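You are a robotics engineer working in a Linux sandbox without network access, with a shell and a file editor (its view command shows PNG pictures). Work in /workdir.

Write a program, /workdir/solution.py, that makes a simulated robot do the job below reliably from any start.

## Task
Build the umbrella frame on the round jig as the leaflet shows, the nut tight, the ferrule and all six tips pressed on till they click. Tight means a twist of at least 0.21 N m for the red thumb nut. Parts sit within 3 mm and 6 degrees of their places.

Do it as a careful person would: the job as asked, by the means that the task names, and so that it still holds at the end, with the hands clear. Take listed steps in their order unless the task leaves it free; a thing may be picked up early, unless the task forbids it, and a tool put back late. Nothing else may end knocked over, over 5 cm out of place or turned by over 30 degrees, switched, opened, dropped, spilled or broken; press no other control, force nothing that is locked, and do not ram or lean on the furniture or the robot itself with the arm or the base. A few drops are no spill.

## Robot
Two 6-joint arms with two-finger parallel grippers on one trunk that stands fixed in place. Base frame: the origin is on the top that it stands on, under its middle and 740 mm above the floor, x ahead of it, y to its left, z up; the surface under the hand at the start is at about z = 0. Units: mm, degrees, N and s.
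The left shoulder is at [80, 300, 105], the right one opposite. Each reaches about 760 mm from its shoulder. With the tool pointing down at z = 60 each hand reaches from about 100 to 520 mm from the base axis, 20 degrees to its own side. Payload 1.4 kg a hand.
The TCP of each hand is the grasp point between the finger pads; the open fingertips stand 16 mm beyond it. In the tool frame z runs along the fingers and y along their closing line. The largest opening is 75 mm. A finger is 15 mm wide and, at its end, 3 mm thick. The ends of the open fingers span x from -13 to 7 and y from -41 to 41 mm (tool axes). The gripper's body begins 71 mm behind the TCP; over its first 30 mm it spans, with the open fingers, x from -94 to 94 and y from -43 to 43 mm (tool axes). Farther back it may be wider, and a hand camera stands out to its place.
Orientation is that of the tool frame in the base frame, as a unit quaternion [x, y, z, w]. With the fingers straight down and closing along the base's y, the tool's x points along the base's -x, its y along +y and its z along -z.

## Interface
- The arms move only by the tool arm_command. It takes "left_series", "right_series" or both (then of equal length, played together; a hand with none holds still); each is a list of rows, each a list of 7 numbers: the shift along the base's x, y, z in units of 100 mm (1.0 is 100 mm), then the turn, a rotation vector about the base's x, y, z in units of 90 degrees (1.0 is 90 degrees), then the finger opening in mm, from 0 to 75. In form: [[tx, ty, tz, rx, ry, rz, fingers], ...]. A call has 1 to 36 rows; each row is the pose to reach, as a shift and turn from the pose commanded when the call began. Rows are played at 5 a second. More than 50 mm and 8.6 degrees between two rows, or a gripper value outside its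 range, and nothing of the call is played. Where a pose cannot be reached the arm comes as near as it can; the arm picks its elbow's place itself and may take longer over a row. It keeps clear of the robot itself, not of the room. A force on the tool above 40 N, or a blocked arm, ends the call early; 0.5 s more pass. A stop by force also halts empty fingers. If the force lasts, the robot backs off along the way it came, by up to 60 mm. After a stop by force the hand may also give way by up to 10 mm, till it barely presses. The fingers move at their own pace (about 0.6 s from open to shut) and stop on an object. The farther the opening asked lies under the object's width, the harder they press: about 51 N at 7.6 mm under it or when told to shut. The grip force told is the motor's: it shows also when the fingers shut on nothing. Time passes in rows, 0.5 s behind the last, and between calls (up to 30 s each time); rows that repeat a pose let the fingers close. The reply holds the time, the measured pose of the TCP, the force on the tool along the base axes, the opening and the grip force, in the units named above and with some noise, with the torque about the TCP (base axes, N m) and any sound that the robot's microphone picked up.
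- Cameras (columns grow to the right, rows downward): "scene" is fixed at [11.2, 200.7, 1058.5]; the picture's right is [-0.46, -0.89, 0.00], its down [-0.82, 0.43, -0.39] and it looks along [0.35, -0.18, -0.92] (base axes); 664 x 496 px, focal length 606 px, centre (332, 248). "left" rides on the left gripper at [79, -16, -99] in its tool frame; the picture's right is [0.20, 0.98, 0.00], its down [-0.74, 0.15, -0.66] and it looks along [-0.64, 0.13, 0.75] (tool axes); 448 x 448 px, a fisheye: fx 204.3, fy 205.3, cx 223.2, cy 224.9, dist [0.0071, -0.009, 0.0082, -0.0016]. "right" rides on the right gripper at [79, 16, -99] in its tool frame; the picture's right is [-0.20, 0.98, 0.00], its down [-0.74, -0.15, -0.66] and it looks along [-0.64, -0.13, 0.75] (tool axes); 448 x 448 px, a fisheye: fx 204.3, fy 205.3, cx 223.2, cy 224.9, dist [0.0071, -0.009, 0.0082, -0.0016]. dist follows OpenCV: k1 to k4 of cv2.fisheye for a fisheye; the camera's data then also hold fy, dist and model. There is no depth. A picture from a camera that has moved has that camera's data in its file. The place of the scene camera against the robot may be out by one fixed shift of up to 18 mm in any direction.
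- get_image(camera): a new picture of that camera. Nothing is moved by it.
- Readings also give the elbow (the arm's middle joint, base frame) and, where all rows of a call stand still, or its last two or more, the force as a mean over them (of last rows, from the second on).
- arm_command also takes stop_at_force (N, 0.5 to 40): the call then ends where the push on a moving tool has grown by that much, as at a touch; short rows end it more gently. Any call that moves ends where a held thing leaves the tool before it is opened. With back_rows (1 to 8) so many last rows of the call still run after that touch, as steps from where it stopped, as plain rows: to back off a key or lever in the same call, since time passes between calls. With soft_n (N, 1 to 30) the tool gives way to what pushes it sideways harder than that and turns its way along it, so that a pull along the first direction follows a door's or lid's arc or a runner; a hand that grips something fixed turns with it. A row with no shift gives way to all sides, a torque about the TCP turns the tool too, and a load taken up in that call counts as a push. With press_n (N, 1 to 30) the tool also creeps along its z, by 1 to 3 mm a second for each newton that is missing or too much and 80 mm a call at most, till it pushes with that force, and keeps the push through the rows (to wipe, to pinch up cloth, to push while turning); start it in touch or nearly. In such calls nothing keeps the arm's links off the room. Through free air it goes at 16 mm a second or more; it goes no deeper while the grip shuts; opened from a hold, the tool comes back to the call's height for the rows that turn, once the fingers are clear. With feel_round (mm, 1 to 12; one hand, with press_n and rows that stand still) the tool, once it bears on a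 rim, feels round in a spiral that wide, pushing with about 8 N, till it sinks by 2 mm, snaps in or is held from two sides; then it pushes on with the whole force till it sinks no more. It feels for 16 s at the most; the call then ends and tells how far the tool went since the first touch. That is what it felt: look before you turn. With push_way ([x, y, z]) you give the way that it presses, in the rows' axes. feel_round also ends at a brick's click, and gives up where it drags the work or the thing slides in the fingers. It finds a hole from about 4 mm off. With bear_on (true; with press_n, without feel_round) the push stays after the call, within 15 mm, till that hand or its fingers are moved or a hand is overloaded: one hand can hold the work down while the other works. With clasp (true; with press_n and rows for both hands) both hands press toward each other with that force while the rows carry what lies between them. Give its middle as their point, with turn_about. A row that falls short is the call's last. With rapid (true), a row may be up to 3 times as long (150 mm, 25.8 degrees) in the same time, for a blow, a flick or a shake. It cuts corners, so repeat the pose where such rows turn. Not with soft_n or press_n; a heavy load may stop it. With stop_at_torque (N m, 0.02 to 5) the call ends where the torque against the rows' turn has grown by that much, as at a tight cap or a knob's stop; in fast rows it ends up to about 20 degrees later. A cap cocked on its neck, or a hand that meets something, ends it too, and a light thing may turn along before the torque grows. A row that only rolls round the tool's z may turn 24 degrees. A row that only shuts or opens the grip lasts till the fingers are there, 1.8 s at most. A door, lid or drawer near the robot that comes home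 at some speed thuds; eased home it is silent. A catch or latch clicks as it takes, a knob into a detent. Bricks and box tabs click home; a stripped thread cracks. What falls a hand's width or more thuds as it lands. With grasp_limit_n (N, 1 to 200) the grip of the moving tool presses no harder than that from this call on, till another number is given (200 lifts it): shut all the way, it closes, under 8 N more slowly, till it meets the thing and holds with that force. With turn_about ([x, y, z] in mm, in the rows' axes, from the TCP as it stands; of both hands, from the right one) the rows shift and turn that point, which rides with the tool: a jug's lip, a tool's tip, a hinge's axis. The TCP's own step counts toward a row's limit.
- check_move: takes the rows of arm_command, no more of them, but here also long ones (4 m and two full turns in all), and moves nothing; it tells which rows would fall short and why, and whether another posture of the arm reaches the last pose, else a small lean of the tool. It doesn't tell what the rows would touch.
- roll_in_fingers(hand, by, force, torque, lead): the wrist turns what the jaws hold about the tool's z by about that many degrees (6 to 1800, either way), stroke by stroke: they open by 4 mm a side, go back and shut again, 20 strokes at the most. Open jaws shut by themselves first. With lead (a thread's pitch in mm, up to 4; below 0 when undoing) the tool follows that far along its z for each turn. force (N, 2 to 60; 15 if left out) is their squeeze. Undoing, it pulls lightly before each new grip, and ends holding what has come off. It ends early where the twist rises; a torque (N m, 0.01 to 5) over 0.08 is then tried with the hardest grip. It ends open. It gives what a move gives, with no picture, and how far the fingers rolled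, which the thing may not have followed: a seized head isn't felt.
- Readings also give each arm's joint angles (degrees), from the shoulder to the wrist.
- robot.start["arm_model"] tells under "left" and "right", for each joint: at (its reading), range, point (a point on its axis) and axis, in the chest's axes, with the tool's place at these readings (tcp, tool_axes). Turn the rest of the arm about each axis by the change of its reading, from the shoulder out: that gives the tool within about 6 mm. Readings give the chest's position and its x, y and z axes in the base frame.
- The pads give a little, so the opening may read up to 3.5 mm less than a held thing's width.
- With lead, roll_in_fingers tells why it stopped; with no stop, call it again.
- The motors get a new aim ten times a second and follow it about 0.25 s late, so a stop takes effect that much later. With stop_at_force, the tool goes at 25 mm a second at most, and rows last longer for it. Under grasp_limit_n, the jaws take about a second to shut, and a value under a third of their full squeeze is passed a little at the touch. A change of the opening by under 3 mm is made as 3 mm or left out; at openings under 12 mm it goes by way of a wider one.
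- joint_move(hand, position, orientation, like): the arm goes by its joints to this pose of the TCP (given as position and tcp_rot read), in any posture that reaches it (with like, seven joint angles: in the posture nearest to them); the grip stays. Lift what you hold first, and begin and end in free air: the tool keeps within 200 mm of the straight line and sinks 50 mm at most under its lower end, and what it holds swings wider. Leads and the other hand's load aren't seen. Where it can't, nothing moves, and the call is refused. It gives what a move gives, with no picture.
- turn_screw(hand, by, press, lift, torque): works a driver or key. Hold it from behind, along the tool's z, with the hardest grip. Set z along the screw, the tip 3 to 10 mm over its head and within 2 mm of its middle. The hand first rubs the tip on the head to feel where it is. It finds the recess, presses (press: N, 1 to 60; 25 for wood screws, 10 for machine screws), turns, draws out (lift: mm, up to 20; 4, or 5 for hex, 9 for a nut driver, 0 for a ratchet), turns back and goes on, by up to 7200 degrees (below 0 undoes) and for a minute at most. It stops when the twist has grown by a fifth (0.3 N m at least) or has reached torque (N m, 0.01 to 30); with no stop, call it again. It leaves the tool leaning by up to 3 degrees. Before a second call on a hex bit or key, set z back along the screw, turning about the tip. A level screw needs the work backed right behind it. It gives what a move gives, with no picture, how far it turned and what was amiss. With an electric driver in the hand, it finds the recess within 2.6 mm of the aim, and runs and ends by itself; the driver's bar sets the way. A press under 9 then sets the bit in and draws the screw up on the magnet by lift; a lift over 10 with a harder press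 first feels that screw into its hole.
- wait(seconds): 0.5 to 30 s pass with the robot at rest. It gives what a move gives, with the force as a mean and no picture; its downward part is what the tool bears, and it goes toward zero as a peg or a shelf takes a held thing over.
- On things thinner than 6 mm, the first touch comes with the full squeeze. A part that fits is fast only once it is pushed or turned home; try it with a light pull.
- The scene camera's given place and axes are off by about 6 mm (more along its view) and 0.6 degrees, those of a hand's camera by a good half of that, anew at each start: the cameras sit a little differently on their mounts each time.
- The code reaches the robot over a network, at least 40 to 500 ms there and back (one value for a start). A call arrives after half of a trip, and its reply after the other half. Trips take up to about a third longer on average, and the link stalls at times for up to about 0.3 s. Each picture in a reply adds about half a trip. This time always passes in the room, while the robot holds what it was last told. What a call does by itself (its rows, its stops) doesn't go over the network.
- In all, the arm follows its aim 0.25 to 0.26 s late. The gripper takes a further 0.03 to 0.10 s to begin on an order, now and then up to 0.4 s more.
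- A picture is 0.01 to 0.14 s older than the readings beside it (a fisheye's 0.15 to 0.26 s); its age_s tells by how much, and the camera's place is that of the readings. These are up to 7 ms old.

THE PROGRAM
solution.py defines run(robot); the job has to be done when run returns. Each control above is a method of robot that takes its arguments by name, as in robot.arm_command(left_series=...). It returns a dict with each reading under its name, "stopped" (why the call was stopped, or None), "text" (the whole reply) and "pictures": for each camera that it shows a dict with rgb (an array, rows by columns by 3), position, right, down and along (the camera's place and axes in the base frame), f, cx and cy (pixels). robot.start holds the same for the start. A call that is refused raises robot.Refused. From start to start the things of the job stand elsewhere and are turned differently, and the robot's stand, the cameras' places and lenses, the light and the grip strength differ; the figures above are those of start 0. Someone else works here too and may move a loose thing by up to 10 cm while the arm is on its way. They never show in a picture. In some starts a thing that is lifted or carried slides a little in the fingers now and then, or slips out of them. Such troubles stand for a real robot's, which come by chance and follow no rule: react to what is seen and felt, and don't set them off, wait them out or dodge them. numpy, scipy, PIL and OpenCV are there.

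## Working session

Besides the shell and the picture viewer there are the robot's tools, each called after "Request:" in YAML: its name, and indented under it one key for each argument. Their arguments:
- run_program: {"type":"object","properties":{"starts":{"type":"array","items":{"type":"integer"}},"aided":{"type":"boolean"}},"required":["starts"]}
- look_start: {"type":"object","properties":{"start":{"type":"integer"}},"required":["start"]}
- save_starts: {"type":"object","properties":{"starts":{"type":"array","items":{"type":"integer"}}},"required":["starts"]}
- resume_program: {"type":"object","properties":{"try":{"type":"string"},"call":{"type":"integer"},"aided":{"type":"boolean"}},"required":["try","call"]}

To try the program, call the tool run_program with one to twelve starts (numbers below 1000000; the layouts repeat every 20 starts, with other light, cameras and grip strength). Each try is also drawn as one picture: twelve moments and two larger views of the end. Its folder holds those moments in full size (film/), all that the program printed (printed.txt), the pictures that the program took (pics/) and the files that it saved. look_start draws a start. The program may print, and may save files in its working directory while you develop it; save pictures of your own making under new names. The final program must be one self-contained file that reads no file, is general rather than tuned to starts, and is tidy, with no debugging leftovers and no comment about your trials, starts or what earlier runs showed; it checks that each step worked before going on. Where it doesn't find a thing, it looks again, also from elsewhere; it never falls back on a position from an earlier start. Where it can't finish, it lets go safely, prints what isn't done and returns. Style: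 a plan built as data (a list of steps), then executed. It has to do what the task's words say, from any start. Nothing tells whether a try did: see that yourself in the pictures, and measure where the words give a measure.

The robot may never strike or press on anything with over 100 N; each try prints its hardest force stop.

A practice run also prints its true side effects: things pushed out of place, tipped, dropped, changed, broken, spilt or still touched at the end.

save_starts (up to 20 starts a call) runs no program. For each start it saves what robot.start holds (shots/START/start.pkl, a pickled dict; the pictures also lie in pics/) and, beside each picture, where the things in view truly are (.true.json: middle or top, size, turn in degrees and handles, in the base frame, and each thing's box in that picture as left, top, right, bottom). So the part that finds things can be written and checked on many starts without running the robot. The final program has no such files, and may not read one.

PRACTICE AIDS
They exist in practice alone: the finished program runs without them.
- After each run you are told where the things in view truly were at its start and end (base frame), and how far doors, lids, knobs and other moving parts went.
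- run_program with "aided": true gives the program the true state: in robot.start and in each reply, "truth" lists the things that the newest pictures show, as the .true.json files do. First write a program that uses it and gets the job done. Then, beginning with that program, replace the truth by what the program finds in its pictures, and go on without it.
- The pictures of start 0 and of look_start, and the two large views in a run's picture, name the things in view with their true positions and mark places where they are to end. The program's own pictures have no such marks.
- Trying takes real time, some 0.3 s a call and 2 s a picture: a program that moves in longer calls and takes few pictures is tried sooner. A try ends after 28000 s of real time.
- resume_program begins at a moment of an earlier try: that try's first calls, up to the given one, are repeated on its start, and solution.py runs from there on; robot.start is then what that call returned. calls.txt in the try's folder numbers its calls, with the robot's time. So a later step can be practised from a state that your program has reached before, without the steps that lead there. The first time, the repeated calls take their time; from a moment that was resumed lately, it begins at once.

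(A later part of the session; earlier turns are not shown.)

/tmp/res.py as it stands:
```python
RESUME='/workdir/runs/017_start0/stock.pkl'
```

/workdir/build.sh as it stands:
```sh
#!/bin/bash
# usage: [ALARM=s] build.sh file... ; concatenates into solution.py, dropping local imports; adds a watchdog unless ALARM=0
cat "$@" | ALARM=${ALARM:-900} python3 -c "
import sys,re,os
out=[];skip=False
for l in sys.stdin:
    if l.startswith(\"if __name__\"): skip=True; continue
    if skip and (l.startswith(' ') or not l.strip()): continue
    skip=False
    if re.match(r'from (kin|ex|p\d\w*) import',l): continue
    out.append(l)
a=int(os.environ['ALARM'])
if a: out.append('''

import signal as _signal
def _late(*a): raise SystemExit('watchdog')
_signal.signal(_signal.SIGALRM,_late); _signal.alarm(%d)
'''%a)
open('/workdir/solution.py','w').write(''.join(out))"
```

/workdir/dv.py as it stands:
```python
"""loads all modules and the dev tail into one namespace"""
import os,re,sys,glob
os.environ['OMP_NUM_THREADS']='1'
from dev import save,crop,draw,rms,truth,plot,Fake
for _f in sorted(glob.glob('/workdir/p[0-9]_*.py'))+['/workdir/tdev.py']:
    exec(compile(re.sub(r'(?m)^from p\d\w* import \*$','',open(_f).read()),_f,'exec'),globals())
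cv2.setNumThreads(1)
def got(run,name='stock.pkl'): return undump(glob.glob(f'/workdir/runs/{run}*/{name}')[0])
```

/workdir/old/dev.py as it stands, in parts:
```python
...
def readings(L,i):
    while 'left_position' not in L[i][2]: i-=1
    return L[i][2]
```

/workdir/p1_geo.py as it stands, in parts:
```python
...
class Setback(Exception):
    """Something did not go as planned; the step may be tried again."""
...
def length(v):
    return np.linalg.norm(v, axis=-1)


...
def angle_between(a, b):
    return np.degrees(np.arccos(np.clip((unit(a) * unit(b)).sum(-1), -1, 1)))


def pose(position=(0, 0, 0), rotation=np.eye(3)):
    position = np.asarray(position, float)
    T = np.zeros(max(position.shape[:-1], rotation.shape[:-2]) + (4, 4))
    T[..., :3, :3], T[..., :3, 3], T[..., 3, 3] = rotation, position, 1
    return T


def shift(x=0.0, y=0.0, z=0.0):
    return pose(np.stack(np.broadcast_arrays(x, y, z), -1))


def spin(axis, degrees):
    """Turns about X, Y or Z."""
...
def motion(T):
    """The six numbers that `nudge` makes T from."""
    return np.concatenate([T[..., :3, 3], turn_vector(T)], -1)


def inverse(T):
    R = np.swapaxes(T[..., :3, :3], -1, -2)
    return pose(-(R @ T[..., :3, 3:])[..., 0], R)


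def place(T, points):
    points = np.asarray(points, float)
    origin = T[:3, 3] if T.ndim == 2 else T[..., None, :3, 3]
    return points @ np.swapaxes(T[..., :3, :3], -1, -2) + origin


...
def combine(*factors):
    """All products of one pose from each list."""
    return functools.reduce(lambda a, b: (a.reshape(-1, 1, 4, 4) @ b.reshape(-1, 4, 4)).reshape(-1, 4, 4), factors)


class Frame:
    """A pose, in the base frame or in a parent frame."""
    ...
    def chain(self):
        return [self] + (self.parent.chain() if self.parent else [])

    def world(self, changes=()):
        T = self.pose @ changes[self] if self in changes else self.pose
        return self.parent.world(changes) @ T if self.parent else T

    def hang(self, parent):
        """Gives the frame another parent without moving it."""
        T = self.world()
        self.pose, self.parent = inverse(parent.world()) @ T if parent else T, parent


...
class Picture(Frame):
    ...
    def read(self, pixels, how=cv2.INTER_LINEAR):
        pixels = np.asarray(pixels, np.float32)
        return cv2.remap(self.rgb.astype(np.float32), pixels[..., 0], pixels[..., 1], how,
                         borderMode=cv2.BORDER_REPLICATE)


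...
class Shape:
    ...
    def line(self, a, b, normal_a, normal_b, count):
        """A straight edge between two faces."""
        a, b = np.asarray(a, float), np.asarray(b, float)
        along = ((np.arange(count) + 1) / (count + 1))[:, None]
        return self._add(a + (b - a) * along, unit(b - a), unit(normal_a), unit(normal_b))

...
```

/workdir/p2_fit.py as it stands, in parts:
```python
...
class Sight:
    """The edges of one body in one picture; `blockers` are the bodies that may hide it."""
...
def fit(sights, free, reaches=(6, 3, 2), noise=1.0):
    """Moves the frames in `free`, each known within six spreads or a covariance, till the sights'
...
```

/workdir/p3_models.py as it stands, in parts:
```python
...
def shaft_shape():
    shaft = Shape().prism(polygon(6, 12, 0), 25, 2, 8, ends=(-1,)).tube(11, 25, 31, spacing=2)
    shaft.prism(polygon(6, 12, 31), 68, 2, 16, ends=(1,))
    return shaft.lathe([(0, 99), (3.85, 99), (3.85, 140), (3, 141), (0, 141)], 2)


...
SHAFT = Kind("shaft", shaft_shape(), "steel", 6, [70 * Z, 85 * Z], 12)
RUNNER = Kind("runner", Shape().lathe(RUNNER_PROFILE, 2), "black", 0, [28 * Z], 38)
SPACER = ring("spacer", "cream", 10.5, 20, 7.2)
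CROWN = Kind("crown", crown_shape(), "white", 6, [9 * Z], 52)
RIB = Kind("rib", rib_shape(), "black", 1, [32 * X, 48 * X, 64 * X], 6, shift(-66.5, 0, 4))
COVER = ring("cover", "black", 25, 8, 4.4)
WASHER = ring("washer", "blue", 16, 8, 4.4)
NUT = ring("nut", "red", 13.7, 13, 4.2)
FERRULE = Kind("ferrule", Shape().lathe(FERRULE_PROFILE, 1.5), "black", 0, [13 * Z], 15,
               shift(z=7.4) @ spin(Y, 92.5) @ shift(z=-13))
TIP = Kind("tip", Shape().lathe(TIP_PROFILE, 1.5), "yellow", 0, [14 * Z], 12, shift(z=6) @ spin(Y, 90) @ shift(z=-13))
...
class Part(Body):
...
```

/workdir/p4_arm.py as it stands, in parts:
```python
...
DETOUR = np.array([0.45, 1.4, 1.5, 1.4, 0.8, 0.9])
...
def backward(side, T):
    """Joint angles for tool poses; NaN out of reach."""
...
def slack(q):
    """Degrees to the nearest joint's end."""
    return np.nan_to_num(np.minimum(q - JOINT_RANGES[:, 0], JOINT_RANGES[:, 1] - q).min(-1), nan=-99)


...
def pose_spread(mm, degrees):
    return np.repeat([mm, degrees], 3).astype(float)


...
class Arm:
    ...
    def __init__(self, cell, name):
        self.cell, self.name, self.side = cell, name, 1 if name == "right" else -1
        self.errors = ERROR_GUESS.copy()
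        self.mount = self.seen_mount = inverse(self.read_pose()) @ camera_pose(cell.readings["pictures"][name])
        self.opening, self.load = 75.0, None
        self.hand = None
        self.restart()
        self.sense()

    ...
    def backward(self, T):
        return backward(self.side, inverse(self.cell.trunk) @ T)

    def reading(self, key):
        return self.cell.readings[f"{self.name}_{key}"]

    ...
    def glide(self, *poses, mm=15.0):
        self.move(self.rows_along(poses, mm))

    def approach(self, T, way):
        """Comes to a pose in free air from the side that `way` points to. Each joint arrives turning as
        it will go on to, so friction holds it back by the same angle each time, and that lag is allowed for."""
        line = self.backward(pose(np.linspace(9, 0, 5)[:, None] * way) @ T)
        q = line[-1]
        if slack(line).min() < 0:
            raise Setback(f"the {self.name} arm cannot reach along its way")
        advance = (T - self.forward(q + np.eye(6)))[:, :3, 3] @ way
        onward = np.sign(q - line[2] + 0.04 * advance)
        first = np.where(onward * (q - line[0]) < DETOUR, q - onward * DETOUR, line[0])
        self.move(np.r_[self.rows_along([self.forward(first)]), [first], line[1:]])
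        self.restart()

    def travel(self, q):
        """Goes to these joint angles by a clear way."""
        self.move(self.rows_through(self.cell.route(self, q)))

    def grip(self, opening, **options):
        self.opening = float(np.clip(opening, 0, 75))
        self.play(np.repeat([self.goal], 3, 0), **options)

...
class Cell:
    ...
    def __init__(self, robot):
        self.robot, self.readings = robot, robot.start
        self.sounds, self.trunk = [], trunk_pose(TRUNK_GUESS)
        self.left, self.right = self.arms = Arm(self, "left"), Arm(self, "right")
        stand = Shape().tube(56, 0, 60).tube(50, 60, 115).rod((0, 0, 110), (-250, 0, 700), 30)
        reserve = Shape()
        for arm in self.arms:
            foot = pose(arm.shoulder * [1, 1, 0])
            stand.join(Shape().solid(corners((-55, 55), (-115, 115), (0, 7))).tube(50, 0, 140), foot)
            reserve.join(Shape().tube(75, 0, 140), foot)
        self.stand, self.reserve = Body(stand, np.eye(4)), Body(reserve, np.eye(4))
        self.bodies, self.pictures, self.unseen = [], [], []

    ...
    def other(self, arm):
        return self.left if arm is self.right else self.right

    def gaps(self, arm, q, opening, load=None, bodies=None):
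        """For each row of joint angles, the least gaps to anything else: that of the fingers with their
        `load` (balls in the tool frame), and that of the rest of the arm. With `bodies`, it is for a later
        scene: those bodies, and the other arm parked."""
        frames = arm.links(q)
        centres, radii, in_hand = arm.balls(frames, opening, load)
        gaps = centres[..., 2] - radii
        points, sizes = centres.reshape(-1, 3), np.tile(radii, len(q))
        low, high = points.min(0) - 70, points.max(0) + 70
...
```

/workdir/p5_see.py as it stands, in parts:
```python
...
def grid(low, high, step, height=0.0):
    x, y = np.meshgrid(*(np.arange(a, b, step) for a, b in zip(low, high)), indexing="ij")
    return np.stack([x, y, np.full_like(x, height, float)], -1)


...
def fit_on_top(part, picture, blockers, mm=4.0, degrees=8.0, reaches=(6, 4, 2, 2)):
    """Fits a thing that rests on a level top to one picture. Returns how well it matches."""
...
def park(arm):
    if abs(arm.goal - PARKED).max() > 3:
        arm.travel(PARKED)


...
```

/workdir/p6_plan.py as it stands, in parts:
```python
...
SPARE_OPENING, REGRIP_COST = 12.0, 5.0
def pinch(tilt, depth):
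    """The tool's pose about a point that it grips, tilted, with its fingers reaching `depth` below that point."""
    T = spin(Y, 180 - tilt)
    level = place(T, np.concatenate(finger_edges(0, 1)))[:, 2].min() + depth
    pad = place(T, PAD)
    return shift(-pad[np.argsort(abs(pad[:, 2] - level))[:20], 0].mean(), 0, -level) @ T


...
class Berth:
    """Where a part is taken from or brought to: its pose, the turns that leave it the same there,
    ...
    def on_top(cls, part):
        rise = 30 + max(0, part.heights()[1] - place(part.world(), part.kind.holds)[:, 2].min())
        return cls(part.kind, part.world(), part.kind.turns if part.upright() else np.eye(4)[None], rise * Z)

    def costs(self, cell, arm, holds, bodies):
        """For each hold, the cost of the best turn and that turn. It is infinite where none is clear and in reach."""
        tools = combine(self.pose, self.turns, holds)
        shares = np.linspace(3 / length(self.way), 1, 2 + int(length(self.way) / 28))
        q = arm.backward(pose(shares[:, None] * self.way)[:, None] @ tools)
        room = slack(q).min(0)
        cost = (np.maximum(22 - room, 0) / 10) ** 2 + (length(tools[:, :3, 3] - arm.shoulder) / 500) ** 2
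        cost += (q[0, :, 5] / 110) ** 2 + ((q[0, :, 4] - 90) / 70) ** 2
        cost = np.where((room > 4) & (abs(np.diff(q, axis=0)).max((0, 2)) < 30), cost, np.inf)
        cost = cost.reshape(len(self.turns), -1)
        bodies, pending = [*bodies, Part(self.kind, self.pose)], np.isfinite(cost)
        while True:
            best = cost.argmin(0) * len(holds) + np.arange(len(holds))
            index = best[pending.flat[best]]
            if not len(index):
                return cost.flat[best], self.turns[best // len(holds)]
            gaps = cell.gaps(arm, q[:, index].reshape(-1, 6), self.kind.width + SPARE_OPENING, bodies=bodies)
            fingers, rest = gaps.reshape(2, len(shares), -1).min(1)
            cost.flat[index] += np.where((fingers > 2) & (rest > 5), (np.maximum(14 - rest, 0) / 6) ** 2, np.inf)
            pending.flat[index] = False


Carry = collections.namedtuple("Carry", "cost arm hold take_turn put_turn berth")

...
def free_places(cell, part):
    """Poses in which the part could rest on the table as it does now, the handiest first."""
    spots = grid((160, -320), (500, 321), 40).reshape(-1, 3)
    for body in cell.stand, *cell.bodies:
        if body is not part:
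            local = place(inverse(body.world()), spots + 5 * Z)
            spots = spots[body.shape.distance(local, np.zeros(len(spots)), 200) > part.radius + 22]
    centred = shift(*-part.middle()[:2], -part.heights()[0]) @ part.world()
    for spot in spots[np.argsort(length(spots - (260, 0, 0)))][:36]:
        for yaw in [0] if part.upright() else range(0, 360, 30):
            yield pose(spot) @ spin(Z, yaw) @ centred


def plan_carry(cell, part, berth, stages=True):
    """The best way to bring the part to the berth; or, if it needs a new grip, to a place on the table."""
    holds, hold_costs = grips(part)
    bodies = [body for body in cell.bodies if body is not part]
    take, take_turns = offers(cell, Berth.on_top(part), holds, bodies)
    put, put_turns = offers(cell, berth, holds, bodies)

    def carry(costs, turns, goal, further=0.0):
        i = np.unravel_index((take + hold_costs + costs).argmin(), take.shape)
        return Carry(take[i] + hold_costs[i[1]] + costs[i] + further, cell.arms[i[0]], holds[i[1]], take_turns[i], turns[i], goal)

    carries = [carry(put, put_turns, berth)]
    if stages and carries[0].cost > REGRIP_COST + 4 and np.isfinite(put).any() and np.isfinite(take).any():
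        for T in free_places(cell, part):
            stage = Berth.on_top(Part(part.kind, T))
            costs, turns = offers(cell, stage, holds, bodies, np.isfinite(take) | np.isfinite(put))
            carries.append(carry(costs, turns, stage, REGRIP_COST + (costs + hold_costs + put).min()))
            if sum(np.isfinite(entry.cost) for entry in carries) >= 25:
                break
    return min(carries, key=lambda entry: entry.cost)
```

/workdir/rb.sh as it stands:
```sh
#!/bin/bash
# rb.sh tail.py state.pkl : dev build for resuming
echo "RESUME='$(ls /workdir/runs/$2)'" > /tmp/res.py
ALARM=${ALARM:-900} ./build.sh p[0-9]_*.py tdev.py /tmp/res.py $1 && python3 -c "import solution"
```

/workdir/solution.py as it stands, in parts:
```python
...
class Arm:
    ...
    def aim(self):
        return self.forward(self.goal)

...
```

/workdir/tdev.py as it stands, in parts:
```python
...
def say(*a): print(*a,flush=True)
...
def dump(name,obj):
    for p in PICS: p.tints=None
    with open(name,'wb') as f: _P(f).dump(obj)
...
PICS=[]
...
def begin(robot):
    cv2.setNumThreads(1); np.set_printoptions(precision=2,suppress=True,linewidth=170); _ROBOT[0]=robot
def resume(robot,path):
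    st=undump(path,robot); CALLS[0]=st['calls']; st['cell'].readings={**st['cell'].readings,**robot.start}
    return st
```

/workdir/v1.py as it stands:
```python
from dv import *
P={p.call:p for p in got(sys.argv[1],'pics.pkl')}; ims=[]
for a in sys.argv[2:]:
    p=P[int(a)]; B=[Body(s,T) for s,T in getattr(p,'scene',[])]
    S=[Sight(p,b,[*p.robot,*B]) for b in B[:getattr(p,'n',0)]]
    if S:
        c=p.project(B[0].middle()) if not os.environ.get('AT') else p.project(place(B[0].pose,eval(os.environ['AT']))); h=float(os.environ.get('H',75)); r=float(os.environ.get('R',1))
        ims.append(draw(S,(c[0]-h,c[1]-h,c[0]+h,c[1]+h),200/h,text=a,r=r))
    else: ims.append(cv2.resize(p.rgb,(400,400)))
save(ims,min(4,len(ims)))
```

```bash
cd /workdir && cat > p7_work.py <<'E'
from p6_plan import *


# ---------------------------------------------------------------- taking and setting down

IN_HAND = np.array([1.0, 0.3, 1.0, 0.5, 1.5, 0.5])
PLAY = {SHAFT: (0.2, 0.2, 0.2, 0.3, 0.3, 1.5), CROWN: (0.2, 0.2, 0.3, 0.3, 0.3, 1.5), RIB: (0.4, 0.4, 0.3, 0.5, 0.2, 1.5)}


def take(cell, part, carry):
    arm, kind = carry.arm, part.kind
    park(cell.other(arm))
    way, hold = pose(Berth.on_top(part).way), carry.take_turn @ carry.hold
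    arm.opening = kind.width + SPARE_OPENING
    arm.travel(arm.backward(way @ part.pose @ hold))
    before = part.pose
    match = fit_on_top(part, arm.picture(), cell.bodies, 3, 3)
    say('take',kind.name,arm.name,CALLS[0],'match %.2f'%match,motion(inverse(before)@part.pose).round(1))
    if match < 0.5:
        raise Setback(f"the {kind.name} is not where it was seen")
    arm.approach(shift(z=9) @ part.pose @ hold, Z)
    arm.approach(part.pose @ hold, Z)
    miss = inverse(arm.hand.pose) @ part.pose @ hold
    arm.grip(0)
    say('  miss',motion(miss).round(1),'width',arm.width,'F',arm.reading('ft_force'))
    if not -4.5 < arm.width - kind.width < 3:
        raise Setback(f"the grip on the {kind.name} failed")
    cell.bodies.remove(part)
    arm.load, part.parent = part, arm.hand
    part.pose = part.expected = shift(miss[0, 3], 0, miss[2, 3]) @ inverse(carry.hold)
    arm.glide(shift(z=8) @ way @ arm.aim(), mm=10)


def let_go(cell, arm, T, base, way):
    """Leaves the held part at pose T in the base's frame and draws the hand back along the way."""
    part = arm.load
    arm.grip(part.kind.width + SPARE_OPENING)
    arm.load, part.parent, part.pose, part.expected = None, base, T, T
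    cell.bodies.append(part)
    arm.glide(pose(way) @ arm.aim(), mm=10)


def watch(cell, arm, base=None):
    """Measures the held part and the work in one picture. Returns how well each matches."""
    picture, part, work = arm.picture(), arm.load, base.chain() if base else []
    part.pose = part.expected
    stance = Frame(pose(place(part.pose, part.kind.holds[0])), arm.hand)
    part.hang(stance)
    free = {stance: IN_HAND}
    for body in work:
        body.pose = body.expected if body.parent else body.pose
        free[body] = PLAY[body.kind] if body.parent else pose_spread(2, 0.4)
    blockers = [*picture.robot, *cell.bodies, part]
    sights = [Sight(picture, body, blockers) for body in (part, *work)]
    fit(sights, free, (5, 3, 2, 1.5), 0.5)
    part.hang(arm.hand)
    picture.scene=[(b.shape,b.world()) for b in [s.body for s in sights]+[b for b in cell.bodies if b not in work]]; picture.n=len(sights)
    return [sight.match for sight in sights]


def set_down(cell, carry):
    """Sets the held part on the table."""
    arm, berth, part = carry.arm, carry.berth, carry.arm.load
    goal = berth.pose @ carry.put_turn
    arm.travel(arm.backward(pose(berth.way) @ goal @ inverse(part.pose)))
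    watch(cell, arm)
    arm.approach(shift(z=9) @ goal @ inverse(part.pose), Z)
    arm.approach(shift(z=-1) @ goal @ inverse(part.pose), Z)
    say('  set down',motion(inverse(goal)@part.world()).round(1),arm.reading('ft_force'))
    let_go(cell, arm, goal, None, berth.way + 8 * Z)


# ---------------------------------------------------------------- mounting

class Fitting:
    """A held part on its way into its seat. Distances count outward from the seat, along its z."""

    def __init__(self, cell, carry, base, step):
        self.cell, self.arm, self.part, self.turn = cell, carry.arm, carry.arm.load, carry.put_turn
        self.base, self.step = base, step

    def seat(self):
        return self.base.world() @ self.step.seat

    def way(self):
        return self.seat()[:3, 2]

    def tool(self, distance, aside=(0, 0)):
        return self.seat() @ shift(*aside, distance) @ self.turn @ inverse(self.part.pose)

    def offset(self):
        return motion(inverse(self.seat()) @ self.part.world() @ inverse(self.turn))

    def advance(self, mm, pace=2.0):
        self.arm.glide(pose(-mm * self.way()) @ self.arm.aim(), mm=pace)

    def line_up(self, aside=(0, 0)):
        for _ in range(3):
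            self.arm.approach(self.tool(self.step.mouth + 4, aside), self.way())
            matches = watch(self.cell, self.arm, self.base)
            say('  line',CALLS[0],np.array(matches),(self.offset()-[0,0,self.step.mouth,0,0,0]).round(1),'inhand',motion(self.part.pose@inverse(self.part.expected))[[0,1,2,4]].round(1))
            if length(self.offset()[:2] - aside) < 0.5:
                break

    def come_near(self):
        arm, step = self.arm, self.step
        arm.travel(arm.backward(self.tool(step.clear + 22)))
        arm.approach(self.tool(step.clear + 12), self.way())
        matches = watch(self.cell, arm, self.base)
        say('  first tilt %.0f'%angle_between(arm.aim()[:3,2],-Z),arm.goal.round(),CALLS[0],np.array(matches),self.offset().round(1))
        if step.clear > step.mouth:
            arm.approach(self.tool(step.clear + 5), self.way())
            self.advance(step.clear - step.mouth - 8, 6)

    def enter(self):
        for aside in [(0, 0)] * 2 + [(1, 0), (-1, 0), (0, 1), (0, -1)]:
            self.line_up(aside)
            self.advance(self.offset()[2] - self.step.mouth + 7)
            say('  enter',(self.offset()-[0,0,self.step.mouth,0,0,0]).round(1),self.arm.reading('ft_force'),self.cell.sounds)
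            if self.offset()[2] < self.step.mouth - 3.5:
                return
        raise Setback(f"the {self.part.kind.name} does not go on")


def slide_home(fitting):
    fitting.enter()
    for _ in range(3):
        fitting.advance(fitting.offset()[2] + 1.5, 4)
        say('  home',fitting.offset().round(1),fitting.arm.reading('ft_force'),fitting.cell.sounds)
        if fitting.offset()[2] < 1.5:
            return
    raise Setback(f"the {fitting.part.kind.name} does not slide home")


Step = collections.namedtuple("Step", "name kind base seat mouth clear finish")

PLAN = [Step("shaft", SHAFT, "jig", shift(z=15.2), 25, 25, slide_home),
        Step("runner", RUNNER, "shaft", shift(z=31), 68, 110, slide_home),
        Step("spacer", SPACER, "shaft", shift(z=63), 36, 78, slide_home),
        Step("crown", CROWN, "shaft", shift(z=83), 16, 58, slide_home),
        *[Step(f"rib {k + 1}", RIB, "crown", spin(Z, 60 * k) @ shift(15.5, 0, 11), 9, 9, slide_home) for k in range(6)],
        Step("cover", COVER, "shaft", shift(z=99), 42, 42, slide_home),
        Step("washer", WASHER, "shaft", shift(z=107), 34, 34, slide_home)]


def mount(cell, step, done):
    base = done[step.base]
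    seat = base.world() @ step.seat
    berth = Berth(step.kind, seat, step.kind.turns, (step.clear + 22) * seat[:3, 2])
    loose = [body for body in cell.bodies if getattr(body, "kind", None) is step.kind and not body.parent]
    part = min(loose, key=lambda part: plan_carry(cell, part, berth, False).cost)
    carry = plan_carry(cell, part, berth)
    if np.isfinite(carry.cost) and carry.berth is not berth:
        take(cell, part, carry)
        set_down(cell, carry)
        carry = plan_carry(cell, part, berth, False)
    if not np.isfinite(carry.cost):
        raise Setback(f"no grip serves for the {step.name}")
    take(cell, part, carry)
    fitting = Fitting(cell, carry, base, step)
    fitting.come_near()
    step.finish(fitting)
    let_go(cell, carry.arm, step.seat, base, berth.way)
    done[step.name] = part
E
cat > t7.py <<'E'
def capture(f):
    if f.step.name in TEST:
        f.line_up()
        for r,a in ((1,0),(1.2,200),(1.6,90),(2,300),(2.5,150),(3,30),(3.5,250)):
            aside=r*np.array([np.cos(np.radians(a)),np.sin(np.radians(a))])
            f.arm.approach(f.tool(f.step.mouth+4,aside),f.way()); o=f.offset()
            f.advance(o[2]-f.step.mouth+7); e=f.offset()
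            say('   CAP',f.step.name,'aside %.1f'%length(o[:2]),o[:2].round(1),'->',e[:2].round(1),'depth %.1f'%(f.step.mouth-e[2]),f.arm.reading('ft_force'),f.cell.sounds)
            f.advance(-14,4); f.arm.approach(f.tool(f.step.mouth+5),f.way())
    _enter(f)
_enter=Fitting.enter; Fitting.enter=capture
TEST=('shaft','runner','spacer','crown','rib 1','cover')
def run(robot):
    begin(robot); t=time.time()
    st=resume(robot,RESUME); cell,done=st['cell'],st.get('done') or {'jig':st['jig']}
    try:
        for step in PLAN[:11]:
            if step.name not in done:
                mount(cell,step,done)
                dump(step.name.replace(' ','')+'.pkl',dict(cell=cell,done=done,calls=CALLS[0])); say('DONE',step.name,CALLS[0])
    except Setback as e: say('SETBACK',e)
    dump('pics.pkl',PICS); dump('log.pkl',LOG); say('real %d'%(time.time()-t))
E
ALARM=1500 ./rb.sh t7.py 017_start0/stock.pkl
```

```text
(no output)
```

Request:
resume_program:
  try: "017_start0"
  call: 53

```text
start 0: the program ran to its end; ended at 612 s after 218 calls; force stops 0; side effects: rs crown is still touched; picture: runs/020_start0/film.png
truly, at the start (base frame, mm): umbrella shaft middle [473.0, 346.0, 81.0], turned -92.0 degrees; black runner middle [571.0, 433.0, 16.0], turned -175.0 degrees; cream spacer middle [139.0, 198.0, 10.0], turned 159.0 degrees; white crown middle [288.0, 211.0, 8.0], turned -165.0 degrees; black rib middle [367.0, -299.0, 20.0], turned 109.0 degrees; black rib middle [404.0, -290.0, 20.0], turned 109.0 degrees; black rib middle [441.0, -280.0, 20.0], turned 109.0 degrees; black rib middle [475.0, -262.0, 20.0], turned 109.0 degrees; black rib middle [512.0, -253.0, 20.0], turned 109.0 degrees; black rib middle [549.0, -244.0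, 20.0], turned 109.0 degrees; black cover middle [184.0, 13.0, 4.0], turned -19.0 degrees; blue washer middle [481.0, -116.0, 4.0], turned -67.0 degrees; yellow tip middle [473.0, 301.0, 16.0], turned -92.0 degrees; yellow tip middle [471.0, 268.0, 16.0], turned -92.0 degrees; yellow tip middle [470.0, 235.0, 16.0], turned -92.0 degrees; yellow tip middle [469.0, 202.0, 16.0], turned -92.0 degrees
truly, at the end (base frame, mm): umbrella shaft middle [360.0, -51.0, 85.0], turned -150.0 degrees; black runner middle [360.0, -50.0, 62.0], turned 107.0 degrees; cream spacer middle [360.0, -51.0, 88.0], turned 101.0 degrees; white crown middle [360.0, -51.0, 107.0], turned 150.0 degrees; black rib middle [367.0, -299.0, 20.0], turned 109.0 degrees; black rib middle [404.0, -290.0, 20.0], turned 109.0 degrees; black rib middle [441.0, -280.0, 20.0], turned 109.0 degrees; black rib middle [475.0, -262.0, 20.0], turned 109.0 degrees; black rib middle [512.0, -253.0, 20.0], turned 109.0 degrees; black rib middle [549.0, -244.0, 20.0], turned 109.0 degrees; black cover middle [184.0, 13.0, 4.0], turned -19.0 degrees; blue washer middle [481.0, -116.0, 4.0], turned -67.0 degrees; yellow tip middle [472.0, 300.0, 16.0], turned -92.0 degrees; yellow tip middle [471.0, 267.0, 16.0], turned -92.0 degrees; yellow tip middle [469.0, 234.0, 16.0], turned -92.0 degrees; yellow tip middle [468.0, 201.0, 16.0], turned -92.0 degrees
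epth 6.4 [-0.2, -0.4, 0.0] []
   CAP spacer aside 1.2 [-1.2  0. ] -> [-0.3  0. ] depth 5.8 [0.5, 0.5, 0.3] []
   CAP spacer aside 1.9 [-0.6  1.8] -> [0.1 1.3] depth 6.5 [0.1, 0.2, 1.5] []
   CAP spacer aside 1.6 [ 0.8 -1.4] -> [ 1.1 -1.2] depth 7.3 [0.4, -0.6, 1.2] []
   CAP spacer aside 2.2 [-2.2  0.3] -> [-1.4  0.4] depth 6.5 [0.0, 0.2, 1.2] []
   CAP spacer aside 2.8 [2.7 0.9] -> [5.9 1.4] depth 0.6 [1.5, -0.5, 3.7] []
   CAP spacer aside 3.6 [-1.7 -3.2] -> [ 2.4 -2.1] depth 1.1 [-0.3, -0.6, 4.1] []
  line 207 [0.87 0.66 0.87] [-1.1 -1.3  3.6  0.1 -0.3 -0.2] inhand [-1.1  0.  -0.2  0.6]
  line 209 [0.86 0.72 0.89] [ 0.6  0.5  6.   0.2 -0.3 -0.1] inhand [-0.9  0.  -0.5  0.3]
  line 211 [0.88 0.83 0.88] [-0.4  0.7  1.9 -0.4  0.5  0.2] inhand [-1.  -0.1 -0.5  0.8]
  enter [-1.   0.1 -6.8 -0.3  0.4  0.2] [0.3, 0.4, 0.2] []
  home [ 0.4  0.5  0.5 -0.3  0.   0.1] [0.6, 0.4, 1.0] []
DONE spacer 215
take crown left 218 match 0.93 [-0.2  0.9  0.1 -0.   0.  -0.1]
  miss [ 0.5  0.5 -0.2  0.  -0.1  0. ] width 51.4 F [1.4, 0.2, 0.8]
  first tilt 29 [ 48.  25.  64.  63.  83. -11.] 225 [0.31 0.69 0.89] [ 1.3  3.1 63.4  2.4  0.2 -0.4]
  line 229 [0.34 0.34 0.9 ] [-0.5 -1.4  8.1 -0.3  0.2  0. ] inhand [ 0.   0.  -0.1  1.8]
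  line 231 [0.28 0.47 0.89] [-0.8  0.2  2.5 -0.7 -0.4  0.3] inhand [ 0.1 -0.  -0.6  0.6]
  line 233 [0.3  0.37 0.91] [-1.2 -0.6  4.6  0.3  0.1 -0.4] inhand [ 0.1  0.  -0.3  1. ]
   CAP crown aside 1.2 [1.2 0.1] -> [0.7 0.9] depth 8.9 [0.5, -1.1, -0.6] []
   CAP crown aside 0.6 [-0.4 -0.4] -> [-0.7 -0.1] depth 7.7 [0.6, -0.2, 0.5] []
   CAP crown aside 1.8 [-0.3  1.8] -> [-0.3  1.5] depth 9.4 [0.0, -0.3, -0.4] []
   CAP crown aside 2.1 [ 1.4 -1.5] -> [ 0.8 -0.8] depth 9.0 [0.9, 0.5, 0.7] []
   CAP crown aside 3.0 [-2.2  2.1] -> [-2.3  1.2] depth 7.8 [1.0, 0.5, 0.7] []
   CAP crown aside 2.0 [1.7 1.2] -> [1.7 1.3] depth 7.1 [0.0, 0.4, 0.7] []
   CAP crown aside 2.9 [-0.8 -2.8] -> [-1.3 -1.3] depth 7.6 [1.1, -1.6, 1.8] []
  line 263 [0.31 0.4  0.89] [0.8 0.8 5.  1.  0.4 0.3] inhand [ 0.2 -0.   0.1  2. ]
  line 265 [0.32 0.35 0.88] [ 0.7 -0.6  4.3 -0.7 -0.1 -0.1] inhand [ 0.2 -0.  -0.2  1.3]
  line 267 [0.31 0.38 0.89] [-1.7  0.3  4.8 -0.7 -0.3  0. ] inhand [ 0.1 -0.  -0.6  0.6]
  enter [-0.7 -0.1 -7.2 -0.6 -0.4  0.1] [0.6, -1.3, 0.0] []
  home [-0.4 -0.9  5.3 -1.3 -0.5  0.1] [1.2, 0.2, 3.6] []
  home [-0.3 -0.8  4.7 -1.8 -0.7  0.1] [0.0, 0.3, 4.5] []
  home [-0.3 -0.7  4.1 -2.3 -0.7  0.2] [0.1, 1.1, 5.9] []
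SETBACK the crown does not slide home
real 346
```

```bash
cd /workdir; cut -c1-150 runs/020_start0/printed.txt | head -120
```

```text
take shaft left 55 match 0.64 [-0.2  0.8  0.2 -0.1  0.1 -0.8]
  miss [0.5 1.  0.2 0.1 0.2 0.3] width 11.0 F [0.2, 0.6, 1.5]
  first tilt 29 [ 48.  23.  79.  50.  83. -11.] 62 [0.85 0.91] [ 1.3  4.4 32.7  1.5 -0.6 -0.5]
  line 64 [0.86 0.92] [ 1.1 -0.7  6.4 -0.3 -0.3  0.4] inhand [-0.2 -0.1 -0.3  0.3]
  line 66 [0.9  0.92] [ 0.3  0.6  4.  -0.3 -0.1 -0.1] inhand [ 0.1 -0.2 -0.4 -0.2]
  line 68 [0.88 0.9 ] [-1.4  0.4  3.7  0.2  0.6 -0.3] inhand [-0.2 -0.1 -0.6  0.4]
   CAP shaft aside 2.1 [1.9 0.8] -> [ 0.6 -0.8] depth 6.3 [1.4, -0.5, 0.0] []
   CAP shaft aside 1.3 [-1.2 -0.5] -> [ 0.2 -1. ] depth 8.3 [1.0, -0.5, -0.1] []
   CAP shaft aside 0.4 [0.1 0.4] -> [ 0.9 -1. ] depth 7.3 [0.0, 0.1, -0.9] []
   CAP shaft aside 3.5 [ 1.7 -3.1] -> [ 0.7 -1.1] depth 9.3 [0.2, 0.3, 0.1] []
   CAP shaft aside 2.2 [-2.   0.9] -> [-0.1 -1.1] depth 6.2 [0.0, -0.7, 0.6] []
   CAP shaft aside 1.9 [0.7 1.8] -> [ 0.6 -0.7] depth 5.6 [-3.1, 3.2, -1.5] []
   CAP shaft aside 3.2 [-1.6 -2.8] -> [-1.4 -5.4] depth 0.5 [1.0, -0.7, 2.1] []
  line 98 [0.88 0.91] [-0.1 -0.5  2.1 -0.4  0.3 -0.1] inhand [ 0.3 -0.  -0.3 -0.5]
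  line 100 [0.9  0.92] [ 0.2  0.2  3.5 -0.4  0.2  0.3] inhand [ 0.3  0.1 -0.2 -0.5]
  enter [ 1.2 -2.  -5.  -0.9  0.1  0.3] [-0.3, 0.5, 0.0] []
  home [ 0.5 -2.  -1.2 -0.7  0.3  0.2] [0.4, -0.4, 1.2] []
DONE shaft 104
take runner left 106 match 0.94 [ 1.3 -0.5 -0.4  0.   0.1  0. ]
  miss [-0.4  0.4  0.2  0.2 -0.1  0.2] width 36.2 F [-2.2, -0.9, 1.0]
  first tilt 41 [ 46.  13.  81.  46.  80. -10.] 113 [0.88 0.76 0.91] [  0.6   3.6 115.4   1.2   0.3   0. ]
  line 117 [0.82 0.61 0.89] [-2.5  0.   4.6 -0.4  0.2  0. ] inhand [ 0.4 -0.1 -1.3  0.4]
  line 119 [0.84 0.7  0.9 ] [ 1.1  0.2  3.1  0.1  0.2 -0.3] inhand [ 0.1  0.1 -1.   0.3]
  line 121 [0.84 0.63 0.89] [ 1.2  0.5  4.7  0.3 -0.3  0.4] inhand [ 0.   0.  -0.8  0.4]
   CAP runner aside 0.3 [-0.2 -0.3] -> [-0.  -1.4] depth 7.0 [1.2, 0.2, 1.1] []
   CAP runner aside 0.5 [-0.5 -0.1] -> [-0.7 -1.6] depth 6.2 [0.0, 0.1, 0.6] []
   CAP runner aside 1.8 [-0.9  1.6] -> [-0.2 -1.4] depth 3.7 [-0.3, 0.0, 0.9] []
   CAP runner aside 2.0 [ 1.5 -1.3] -> [ 0.9 -1.6] depth 6.5 [0.2, -0.4, 0.1] []
   CAP runner aside 1.6 [-1.4  0.8] -> [-1.3 -1.4] depth 5.8 [0.2, 0.3, 1.0] []
   CAP runner aside 3.3 [3.  1.4] -> [ 3.9 -3.2] depth 1.4 [1.1, -0.1, 2.9] []
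   CAP runner aside 2.8 [-1.2 -2.5] -> [-1.  -3.4] depth 7.4 [2.1, -1.1, 1.4] []
  line 151 [0.88 0.64 0.88] [ 0.1  0.5  3.2  0.3 -0.2 -0.2] inhand [-0.   0.2 -0.9  0.3]
  line 153 [0.89 0.64 0.89] [-1.  -0.2  3.7 -0.1  0.3  0.2] inhand [ 0.1  0.1 -1.   0.2]
  line 155 [0.87 0.63 0.89] [ 0.6 -0.2  4.1  0.2 -0.   0.1] inhand [ 0.   0.2 -0.8  0.2]
  enter [ 1.2 -1.3 -6.7  0.1 -0.   0.2] [0.3, 0.4, 1.1] []
  home [ 1.2 -2.2 -0.2 -0.1 -0.   0.1] [0.2, -0.5, 1.4] []
DONE runner 159
take spacer right 162 match 0.87 [ 0.1  2.1  0.  -0.  -0.   0. ]
  miss [ 0.9  1.3 -0.4 -0.2  0.   0.1] width 19.5 F [-0.5, 0.6, 1.1]
  first tilt 36 [39.  2. 94. 49. 86. -5.] 169 [0.83 0.79 0.88] [-3.7 -0.9 88.7  0.1  0.4 -0.1]
  line 173 [0.94 0.79 0.9 ] [ 1.2 -0.4  5.8 -0.1 -0.1  0.3] inhand [-1.1 -0.1 -0.2  0.5]
  line 175 [0.88 0.71 0.9 ] [-0.1  0.7  4.8 -0.1  0.3  0.1] inhand [-1.   0.  -0.   0.9]
  line 177 [0.93 0.71 0.89] [-0.3  0.6  3.7 -0.2  0.1  0.1] inhand [-1.2 -0.  -0.1  0.9]
   CAP spacer aside 1.1 [0.9 0.6] -> [1.  0.1] depth 6.4 [-0.2, -0.4, 0.0] []
   CAP spacer aside 1.2 [-1.2  0. ] -> [-0.3  0. ] depth 5.8 [0.5, 0.5, 0.3] []
   CAP spacer aside 1.9 [-0.6  1.8] -> [0.1 1.3] depth 6.5 [0.1, 0.2, 1.5] []
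   CAP spacer aside 1.6 [ 0.8 -1.4] -> [ 1.1 -1.2] depth 7.3 [0.4, -0.6, 1.2] []
   CAP spacer aside 2.2 [-2.2  0.3] -> [-1.4  0.4] depth 6.5 [0.0, 0.2, 1.2] []
   CAP spacer aside 2.8 [2.7 0.9] -> [5.9 1.4] depth 0.6 [1.5, -0.5, 3.7] []
   CAP spacer aside 3.6 [-1.7 -3.2] -> [ 2.4 -2.1] depth 1.1 [-0.3, -0.6, 4.1] []
  line 207 [0.87 0.66 0.87] [-1.1 -1.3  3.6  0.1 -0.3 -0.2] inhand [-1.1  0.  -0.2  0.6]
  line 209 [0.86 0.72 0.89] [ 0.6  0.5  6.   0.2 -0.3 -0.1] inhand [-0.9  0.  -0.5  0.3]
  line 211 [0.88 0.83 0.88] [-0.4  0.7  1.9 -0.4  0.5  0.2] inhand [-1.  -0.1 -0.5  0.8]
  enter [-1.   0.1 -6.8 -0.3  0.4  0.2] [0.3, 0.4, 0.2] []
  home [ 0.4  0.5  0.5 -0.3  0.   0.1] [0.6, 0.4, 1.0] []
DONE spacer 215
take crown left 218 match 0.93 [-0.2  0.9  0.1 -0.   0.  -0.1]
  miss [ 0.5  0.5 -0.2  0.  -0.1  0. ] width 51.4 F [1.4, 0.2, 0.8]
  first tilt 29 [ 48.  25.  64.  63.  83. -11.] 225 [0.31 0.69 0.89] [ 1.3  3.1 63.4  2.4  0.2 -0.4]
  line 229 [0.34 0.34 0.9 ] [-0.5 -1.4  8.1 -0.3  0.2  0. ] inhand [ 0.   0.  -0.1  1.8]
  line 231 [0.28 0.47 0.89] [-0.8  0.2  2.5 -0.7 -0.4  0.3] inhand [ 0.1 -0.  -0.6  0.6]
  line 233 [0.3  0.37 0.91] [-1.2 -0.6  4.6  0.3  0.1 -0.4] inhand [ 0.1  0.  -0.3  1. ]
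   CAP crown aside 1.2 [1.2 0.1] -> [0.7 0.9] depth 8.9 [0.5, -1.1, -0.6] []
   CAP crown aside 0.6 [-0.4 -0.4] -> [-0.7 -0.1] depth 7.7 [0.6, -0.2, 0.5] []
   CAP crown aside 1.8 [-0.3  1.8] -> [-0.3  1.5] depth 9.4 [0.0, -0.3, -0.4] []
   CAP crown aside 2.1 [ 1.4 -1.5] -> [ 0.8 -0.8] depth 9.0 [0.9, 0.5, 0.7] []
   CAP crown aside 3.0 [-2.2  2.1] -> [-2.3  1.2] depth 7.8 [1.0, 0.5, 0.7] []
   CAP crown aside 2.0 [1.7 1.2] -> [1.7 1.3] depth 7.1 [0.0, 0.4, 0.7] []
   CAP crown aside 2.9 [-0.8 -2.8] -> [-1.3 -1.3] depth 7.6 [1.1, -1.6, 1.8] []
  line 263 [0.31 0.4  0.89] [0.8 0.8 5.  1.  0.4 0.3] inhand [ 0.2 -0.   0.1  2. ]
  line 265 [0.32 0.35 0.88] [ 0.7 -0.6  4.3 -0.7 -0.1 -0.1] inhand [ 0.2 -0.  -0.2  1.3]
  line 267 [0.31 0.38 0.89] [-1.7  0.3  4.8 -0.7 -0.3  0. ] inhand [ 0.1 -0.  -0.6  0.6]
  enter [-0.7 -0.1 -7.2 -0.6 -0.4  0.1] [0.6, -1.3, 0.0] []
  home [-0.4 -0.9  5.3 -1.3 -0.5  0.1] [1.2, 0.2, 3.6] []
  home [-0.3 -0.8  4.7 -1.8 -0.7  0.1] [0.0, 0.3, 4.5] []
  home [-0.3 -0.7  4.1 -2.3 -0.7  0.2] [0.1, 1.1, 5.9] []
SETBACK the crown does not slide home
real 346
```

```bash
cd /workdir && rm -f v/a.png; H=60 python3 v1.py 020 218 225 229 267
```

```text
(no output)
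```

View /workdir/v/a.png

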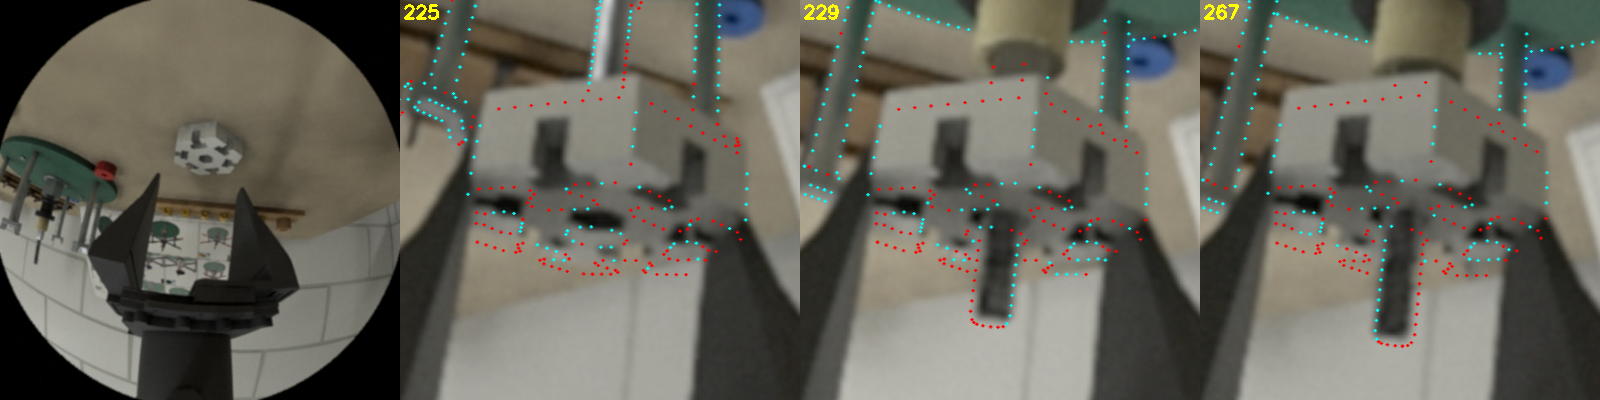

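```bash
cd /workdir && python3 - <<'E'
s=open('p4_arm.py').read()
s=s.replace('''        onward = np.sign(q - line[2] + 0.04 * advance)
        first = np.where(onward * (q - line[0]) < DETOUR, q - onward * DETOUR, line[0])''','''        self.onward = np.sign(q - line[2] + 0.04 * advance + 0.12 * self.onward)
        first = np.where(self.onward * (q - line[0]) < DETOUR, q - self.onward * DETOUR, line[0])''')
s=s.replace("        self.hand = None\n","        self.hand, self.onward = None, np.ones(6)\n")
open('p4_arm.py','w').write(s)
s=open('p3_models.py').read()
s=s.replace("(3.85, 140), (3, 141), (0, 141)","(3.85, 139.3), (3, 140.2), (0, 140.2)")
open('p3_models.py','w').write(s)

s=open('p6_plan.py').read()
a=s.index('    def costs(self'); b=s.index('Carry = collections')
s=s[:a]+'''    def postures(self, arm, tools):
        """The joint angles along the way for each of the tool's poses, and what they cost."""
        shares = np.linspace(3 / length(self.way), 1, 2 + int(length(self.way) / 28))
        q = arm.backward(pose(shares[:, None] * self.way)[:, None] @ tools)
        room = slack(q).min(0)
        cost = (np.maximum(22 - room, 0) / 10) ** 2 + (length(tools[:, :3, 3] - arm.shoulder) / 500) ** 2
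        cost += (q[0, :, 5] / 110) ** 2 + ((q[0, :, 4] - 90) / 70) ** 2
        return q, np.where((room > 4) & (abs(np.diff(q, axis=0)).max((0, 2)) < 30), cost, np.inf)

    def crowding(self, cell, arm, q, bodies):
        """What it costs that the open hand comes near to things in these postures."""
        gaps = cell.gaps(arm, q.reshape(-1, 6), self.kind.width + SPARE_OPENING, bodies=[*bodies, Part(self.kind, self.pose)])
        fingers, rest = gaps.reshape(2, len(q), -1).min(1)
        return np.where((fingers > 2) & (rest > 5), (np.maximum(14 - rest, 0) / 6) ** 2, np.inf)

    def costs(self, cell, arm, holds, bodies):
        """For each hold, the cost of the best turn and that turn. It is infinite where none is clear and in reach."""
        q, cost = self.postures(arm, combine(self.pose, self.turns, holds))
        pending = np.isfinite(cost)
        while True:
            turn = cost.reshape(len(self.turns), -1).argmin(0)
            best = turn * len(holds) + np.arange(len(holds))
            index = best[pending[best]]
            if not len(index):
                return cost[best], self.turns[turn]
            cost[index] += self.crowding(cell, arm, q[:, index], bodies)
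            pending[index] = False


'''+s[b:]
s=s.replace('''    spots = grid((160, -320), (500, 321), 40).reshape(-1, 3)
''','''    spots = grid((120, -320), (500, 321), 35).reshape(-1, 3)
    spots = spots[length(spots - cell.jig.pose[:3, 3]) > 165 + part.radius]
''')
s=s.replace('''def plan_carry(cell, part, berth, stages=True):''','''def plan_carry(cell, part, berth, stages=True, direct=True):''')
s=s.replace("carries = [carry(put, put_turns, berth)]","carries = [carry(put, put_turns, berth, 0 if direct else np.inf)]")
s=s.replace("(260, 0, 0)","(260, 0, 0)")
open('p6_plan.py','w').write(s)

s=open('p7_work.py').read()
a=s.index('def watch('); b=s.index('def set_down(')
s=s[:a]+'''SLIDES = [*(shift(x, 0, z) for z in (0, 4, -4, 8) for x in (0, -4, 4)),
          *(shift(z=z) @ spin(Y, tilt) for z in (0, 4) for tilt in (-14, -7, 7, 14))]


def pivot_in_hand(arm, slide=np.eye(4)):
    """Hangs the held part, as last known, from a frame at the point that the fingers pinch."""
    part = arm.load
    part.parent, part.pose = Frame(shift(z=10) @ slide, arm.hand), shift(z=-10) @ part.expected
    return part.parent


def find_in_hand(arm, picture, blockers):
    """Checks whether the held part has slid in the fingers, and notes where it is now."""
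    part, tries = arm.load, []
    for slide in SLIDES:
        pivot = pivot_in_hand(arm, slide)
        sight = Sight(picture, part, blockers)
        fit([sight], {pivot: SLID}, (4, 3, 2), 0.5)
        moved = length(motion(shift(z=-10) @ pivot.pose) * [1, 1, 1, 0.5, 0.5, 0.5])
        tries.append((sight.match - 0.012 * moved, moved, pivot.pose @ part.pose))
        if tries[0][0] > 0.78:
            break
    _, moved, T = max(tries, key=lambda entry: entry[0])
    if moved > 2.5:
        say('  SLID',motion(shift(z=-10)@T@inverse(part.expected)@shift(z=10)).round(1),'%.2f %.2f'%(tries[0][0],_))
        part.expected, arm.doubt = T, SLID


def watch(cell, arm, base=None):
    """Measures the held part and the work in one picture. Returns how well each matches."""
    picture, part, work = arm.picture(), arm.load, base.chain() if base else []
    blockers = [*picture.robot, *cell.bodies, part]
    find_in_hand(arm, picture, blockers)
    free = {pivot_in_hand(arm): arm.doubt}
    for body in work:
        body.pose = body.expected if body.parent else body.pose
        free[body] = PLAY[body.kind] if body.parent else pose_spread(2, 0.4)
    sights = [Sight(picture, body, blockers) for body in (part, *work)]
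    fit(sights, free, (5, 3, 2, 1.5), 0.5)
    part.hang(arm.hand)
    picture.scene=[(b.shape,b.world()) for b in [s.body for s in sights]+[b for b in cell.bodies if b not in work]]; picture.n=len(sights)
    return [sight.match for sight in sights]


'''+s[b:]
s=s.replace("IN_HAND = np.array([1.0, 0.3, 1.0, 0.5, 1.5, 0.5])","AS_TAKEN, SLID = (1.0, 0.3, 1.0, 0.5, 1.5, 0.5), (2.5, 0.3, 2.5, 0.5, 5, 0.5)")
s=s.replace("    arm.load, part.parent = part, arm.hand\n","    arm.load, arm.doubt, part.parent = part, AS_TAKEN, arm.hand\n")
s=s.replace("length(self.offset()[:2] - aside) < 0.5","length(self.offset()[:2] - aside) < 0.8")
a=s.index('Step = collections')
s=s[:a]+'''def screw_on(fitting):
    cell, arm, nut = fitting.cell, fitting.arm, fitting.part
    fitting.line_up()
    fitting.advance(fitting.offset()[2] - fitting.step.mouth + 7)
    say('  nut',fitting.offset().round(1),arm.reading('ft_force'),cell.sounds)
    raise Setback('nut')


class Mount(collections.namedtuple("Mount", "name kind base seat mouth clear finish")):
    """Mounts a part at `seat` in the frame of an earlier one. It meets its counterpart at the distance
    `mouth` from the seat, and is free of it at the distance `clear`."""

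    def berth(self, done):
        seat = done[self.base].world() @ self.seat
        return Berth(self.kind, seat, self.kind.turns, (self.clear + 22) * seat[:3, 2])

    def run(self, cell, done):
        berth = self.berth(done)
        part = min(cell.loose(self.kind), key=lambda part: plan_carry(cell, part, berth, stages=False).cost)
        carry = plan_carry(cell, part, berth)
        if np.isfinite(carry.cost) and carry.berth is not berth:
            take(cell, part, carry)
            set_down(cell, carry)
            carry = plan_carry(cell, part, berth, stages=False)
        if not np.isfinite(carry.cost):
            raise Setback(f"no grip serves for the {self.name}")
        take(cell, part, carry)
        fitting = Fitting(cell, carry, done[self.base], self)
        fitting.come_near()
        self.finish(fitting)
        let_go(cell, carry.arm, self.seat, done[self.base], berth.way)
        return part


class MakeRoom(collections.namedtuple("MakeRoom", "name later")):
    """Moves the parts of later steps away from where the ribs would bar the hand from them."""

    def run(self, cell, done):
        ribs = [Part(RIB, step.seat, done[step.base]) for step in RIBS]
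        for step in self.later:
            part, berth = cell.loose(step.kind)[0], step.berth(done)
            cell.bodies += ribs
            barred = plan_carry(cell, part, berth).cost > 16
            del cell.bodies[-len(ribs):]
            if barred:
                carry = plan_carry(cell, part, berth, direct=False)
                if np.isfinite(carry.cost):
                    take(cell, part, carry)
                    set_down(cell, carry)


RIBS = [Mount(f"rib {k + 1}", RIB, "crown", spin(Z, 60 * k) @ shift(15.5, 0, 11), 9, 9, slide_home) for k in range(6)]
TOP = [Mount("cover", COVER, "shaft", shift(z=99), 41, 41, slide_home),
       Mount("washer", WASHER, "shaft", shift(z=107), 33, 33, slide_home),
       Mount("nut", NUT, "shaft", shift(z=115), 25, 25, screw_on),
       Mount("ferrule", FERRULE, "shaft", shift(z=128), 12, 12, slide_home)]
TIPS = [Mount(f"tip {k + 1}", TIP, f"rib {k + 1}", shift(120) @ spin(Y, 90), 13, 13, slide_home) for k in range(6)]
PLAN = [Mount("shaft", SHAFT, "jig", shift(z=15.2), 25, 25, slide_home),
        Mount("runner", RUNNER, "shaft", shift(z=31), 68, 109, slide_home),
        Mount("spacer", SPACER, "shaft", shift(z=63), 36, 77, slide_home),
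        Mount("crown", CROWN, "shaft", shift(z=83), 16, 57, slide_home),
        MakeRoom("room for the ribs", TOP), *RIBS, *TOP, *TIPS]
'''
open('p7_work.py','w').write(s)
s=open('p4_arm.py').read()
s=s.replace('''    def gaps(self''','''    def loose(self, kind):
        return [body for body in self.bodies if isinstance(body, Part) and body.kind is kind and not body.parent]

    def gaps(self''')
s=s.replace("self.opening, self.load = 75.0, None","self.opening, self.load, self.doubt = 75.0, None, None")
s=s.replace("self.bodies, self.pictures, self.unseen = [], [], []","self.bodies, self.pictures, self.unseen, self.jig = [], [], [], None")
open('p4_arm.py','w').write(s)
E
cat > t7.py <<'E'
def run(robot):
    begin(robot); t=time.time()
    st=resume(robot,RESUME); cell,done=st['cell'],st.get('done') or {'jig':st['jig']}; cell.jig=done['jig']
    for a in cell.arms: a.onward=getattr(a,'onward',np.ones(6))
    try:
        for step in PLAN:
            if step.name not in done:
                done[step.name]=step.run(cell,done)
                dump(step.name.replace(' ','')+'.pkl',dict(cell=cell,done=done,calls=CALLS[0])); say('DONE',step.name,CALLS[0],cell.readings['clock']); cell.sounds.clear()
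    except Setback as e: say('SETBACK',e)
    finally: dump('pics.pkl',PICS); dump('log.pkl',LOG); say('real %d'%(time.time()-t))
E
ALARM=1500 ./rb.sh t7.py 020_start0/spacer.pkl; cat > q4.py <<'E'
from dv import *
st=got('020','spacer.pkl'); cell,done=st['cell'],st['done']; cell.jig=done['jig']
done['crown']=cell.loose(CROWN)[0]; done['crown'].parent=done['shaft']; done['crown'].pose=shift(z=83)
def take(cell,part,carry): print('take',part.kind.name,carry.arm.name,carry.cost,carry.berth.pose[:3,3])
def set_down(*a): pass
import dv; dv.take=take; dv.set_down=set_down
t=time.time(); PLAN[4].run(cell,done); print(time.time()-t)
E
python3 q4.py
```

```text
take washer right 9.769327432651762 [ 155. -110.    0.]
2.8137013912200928
```

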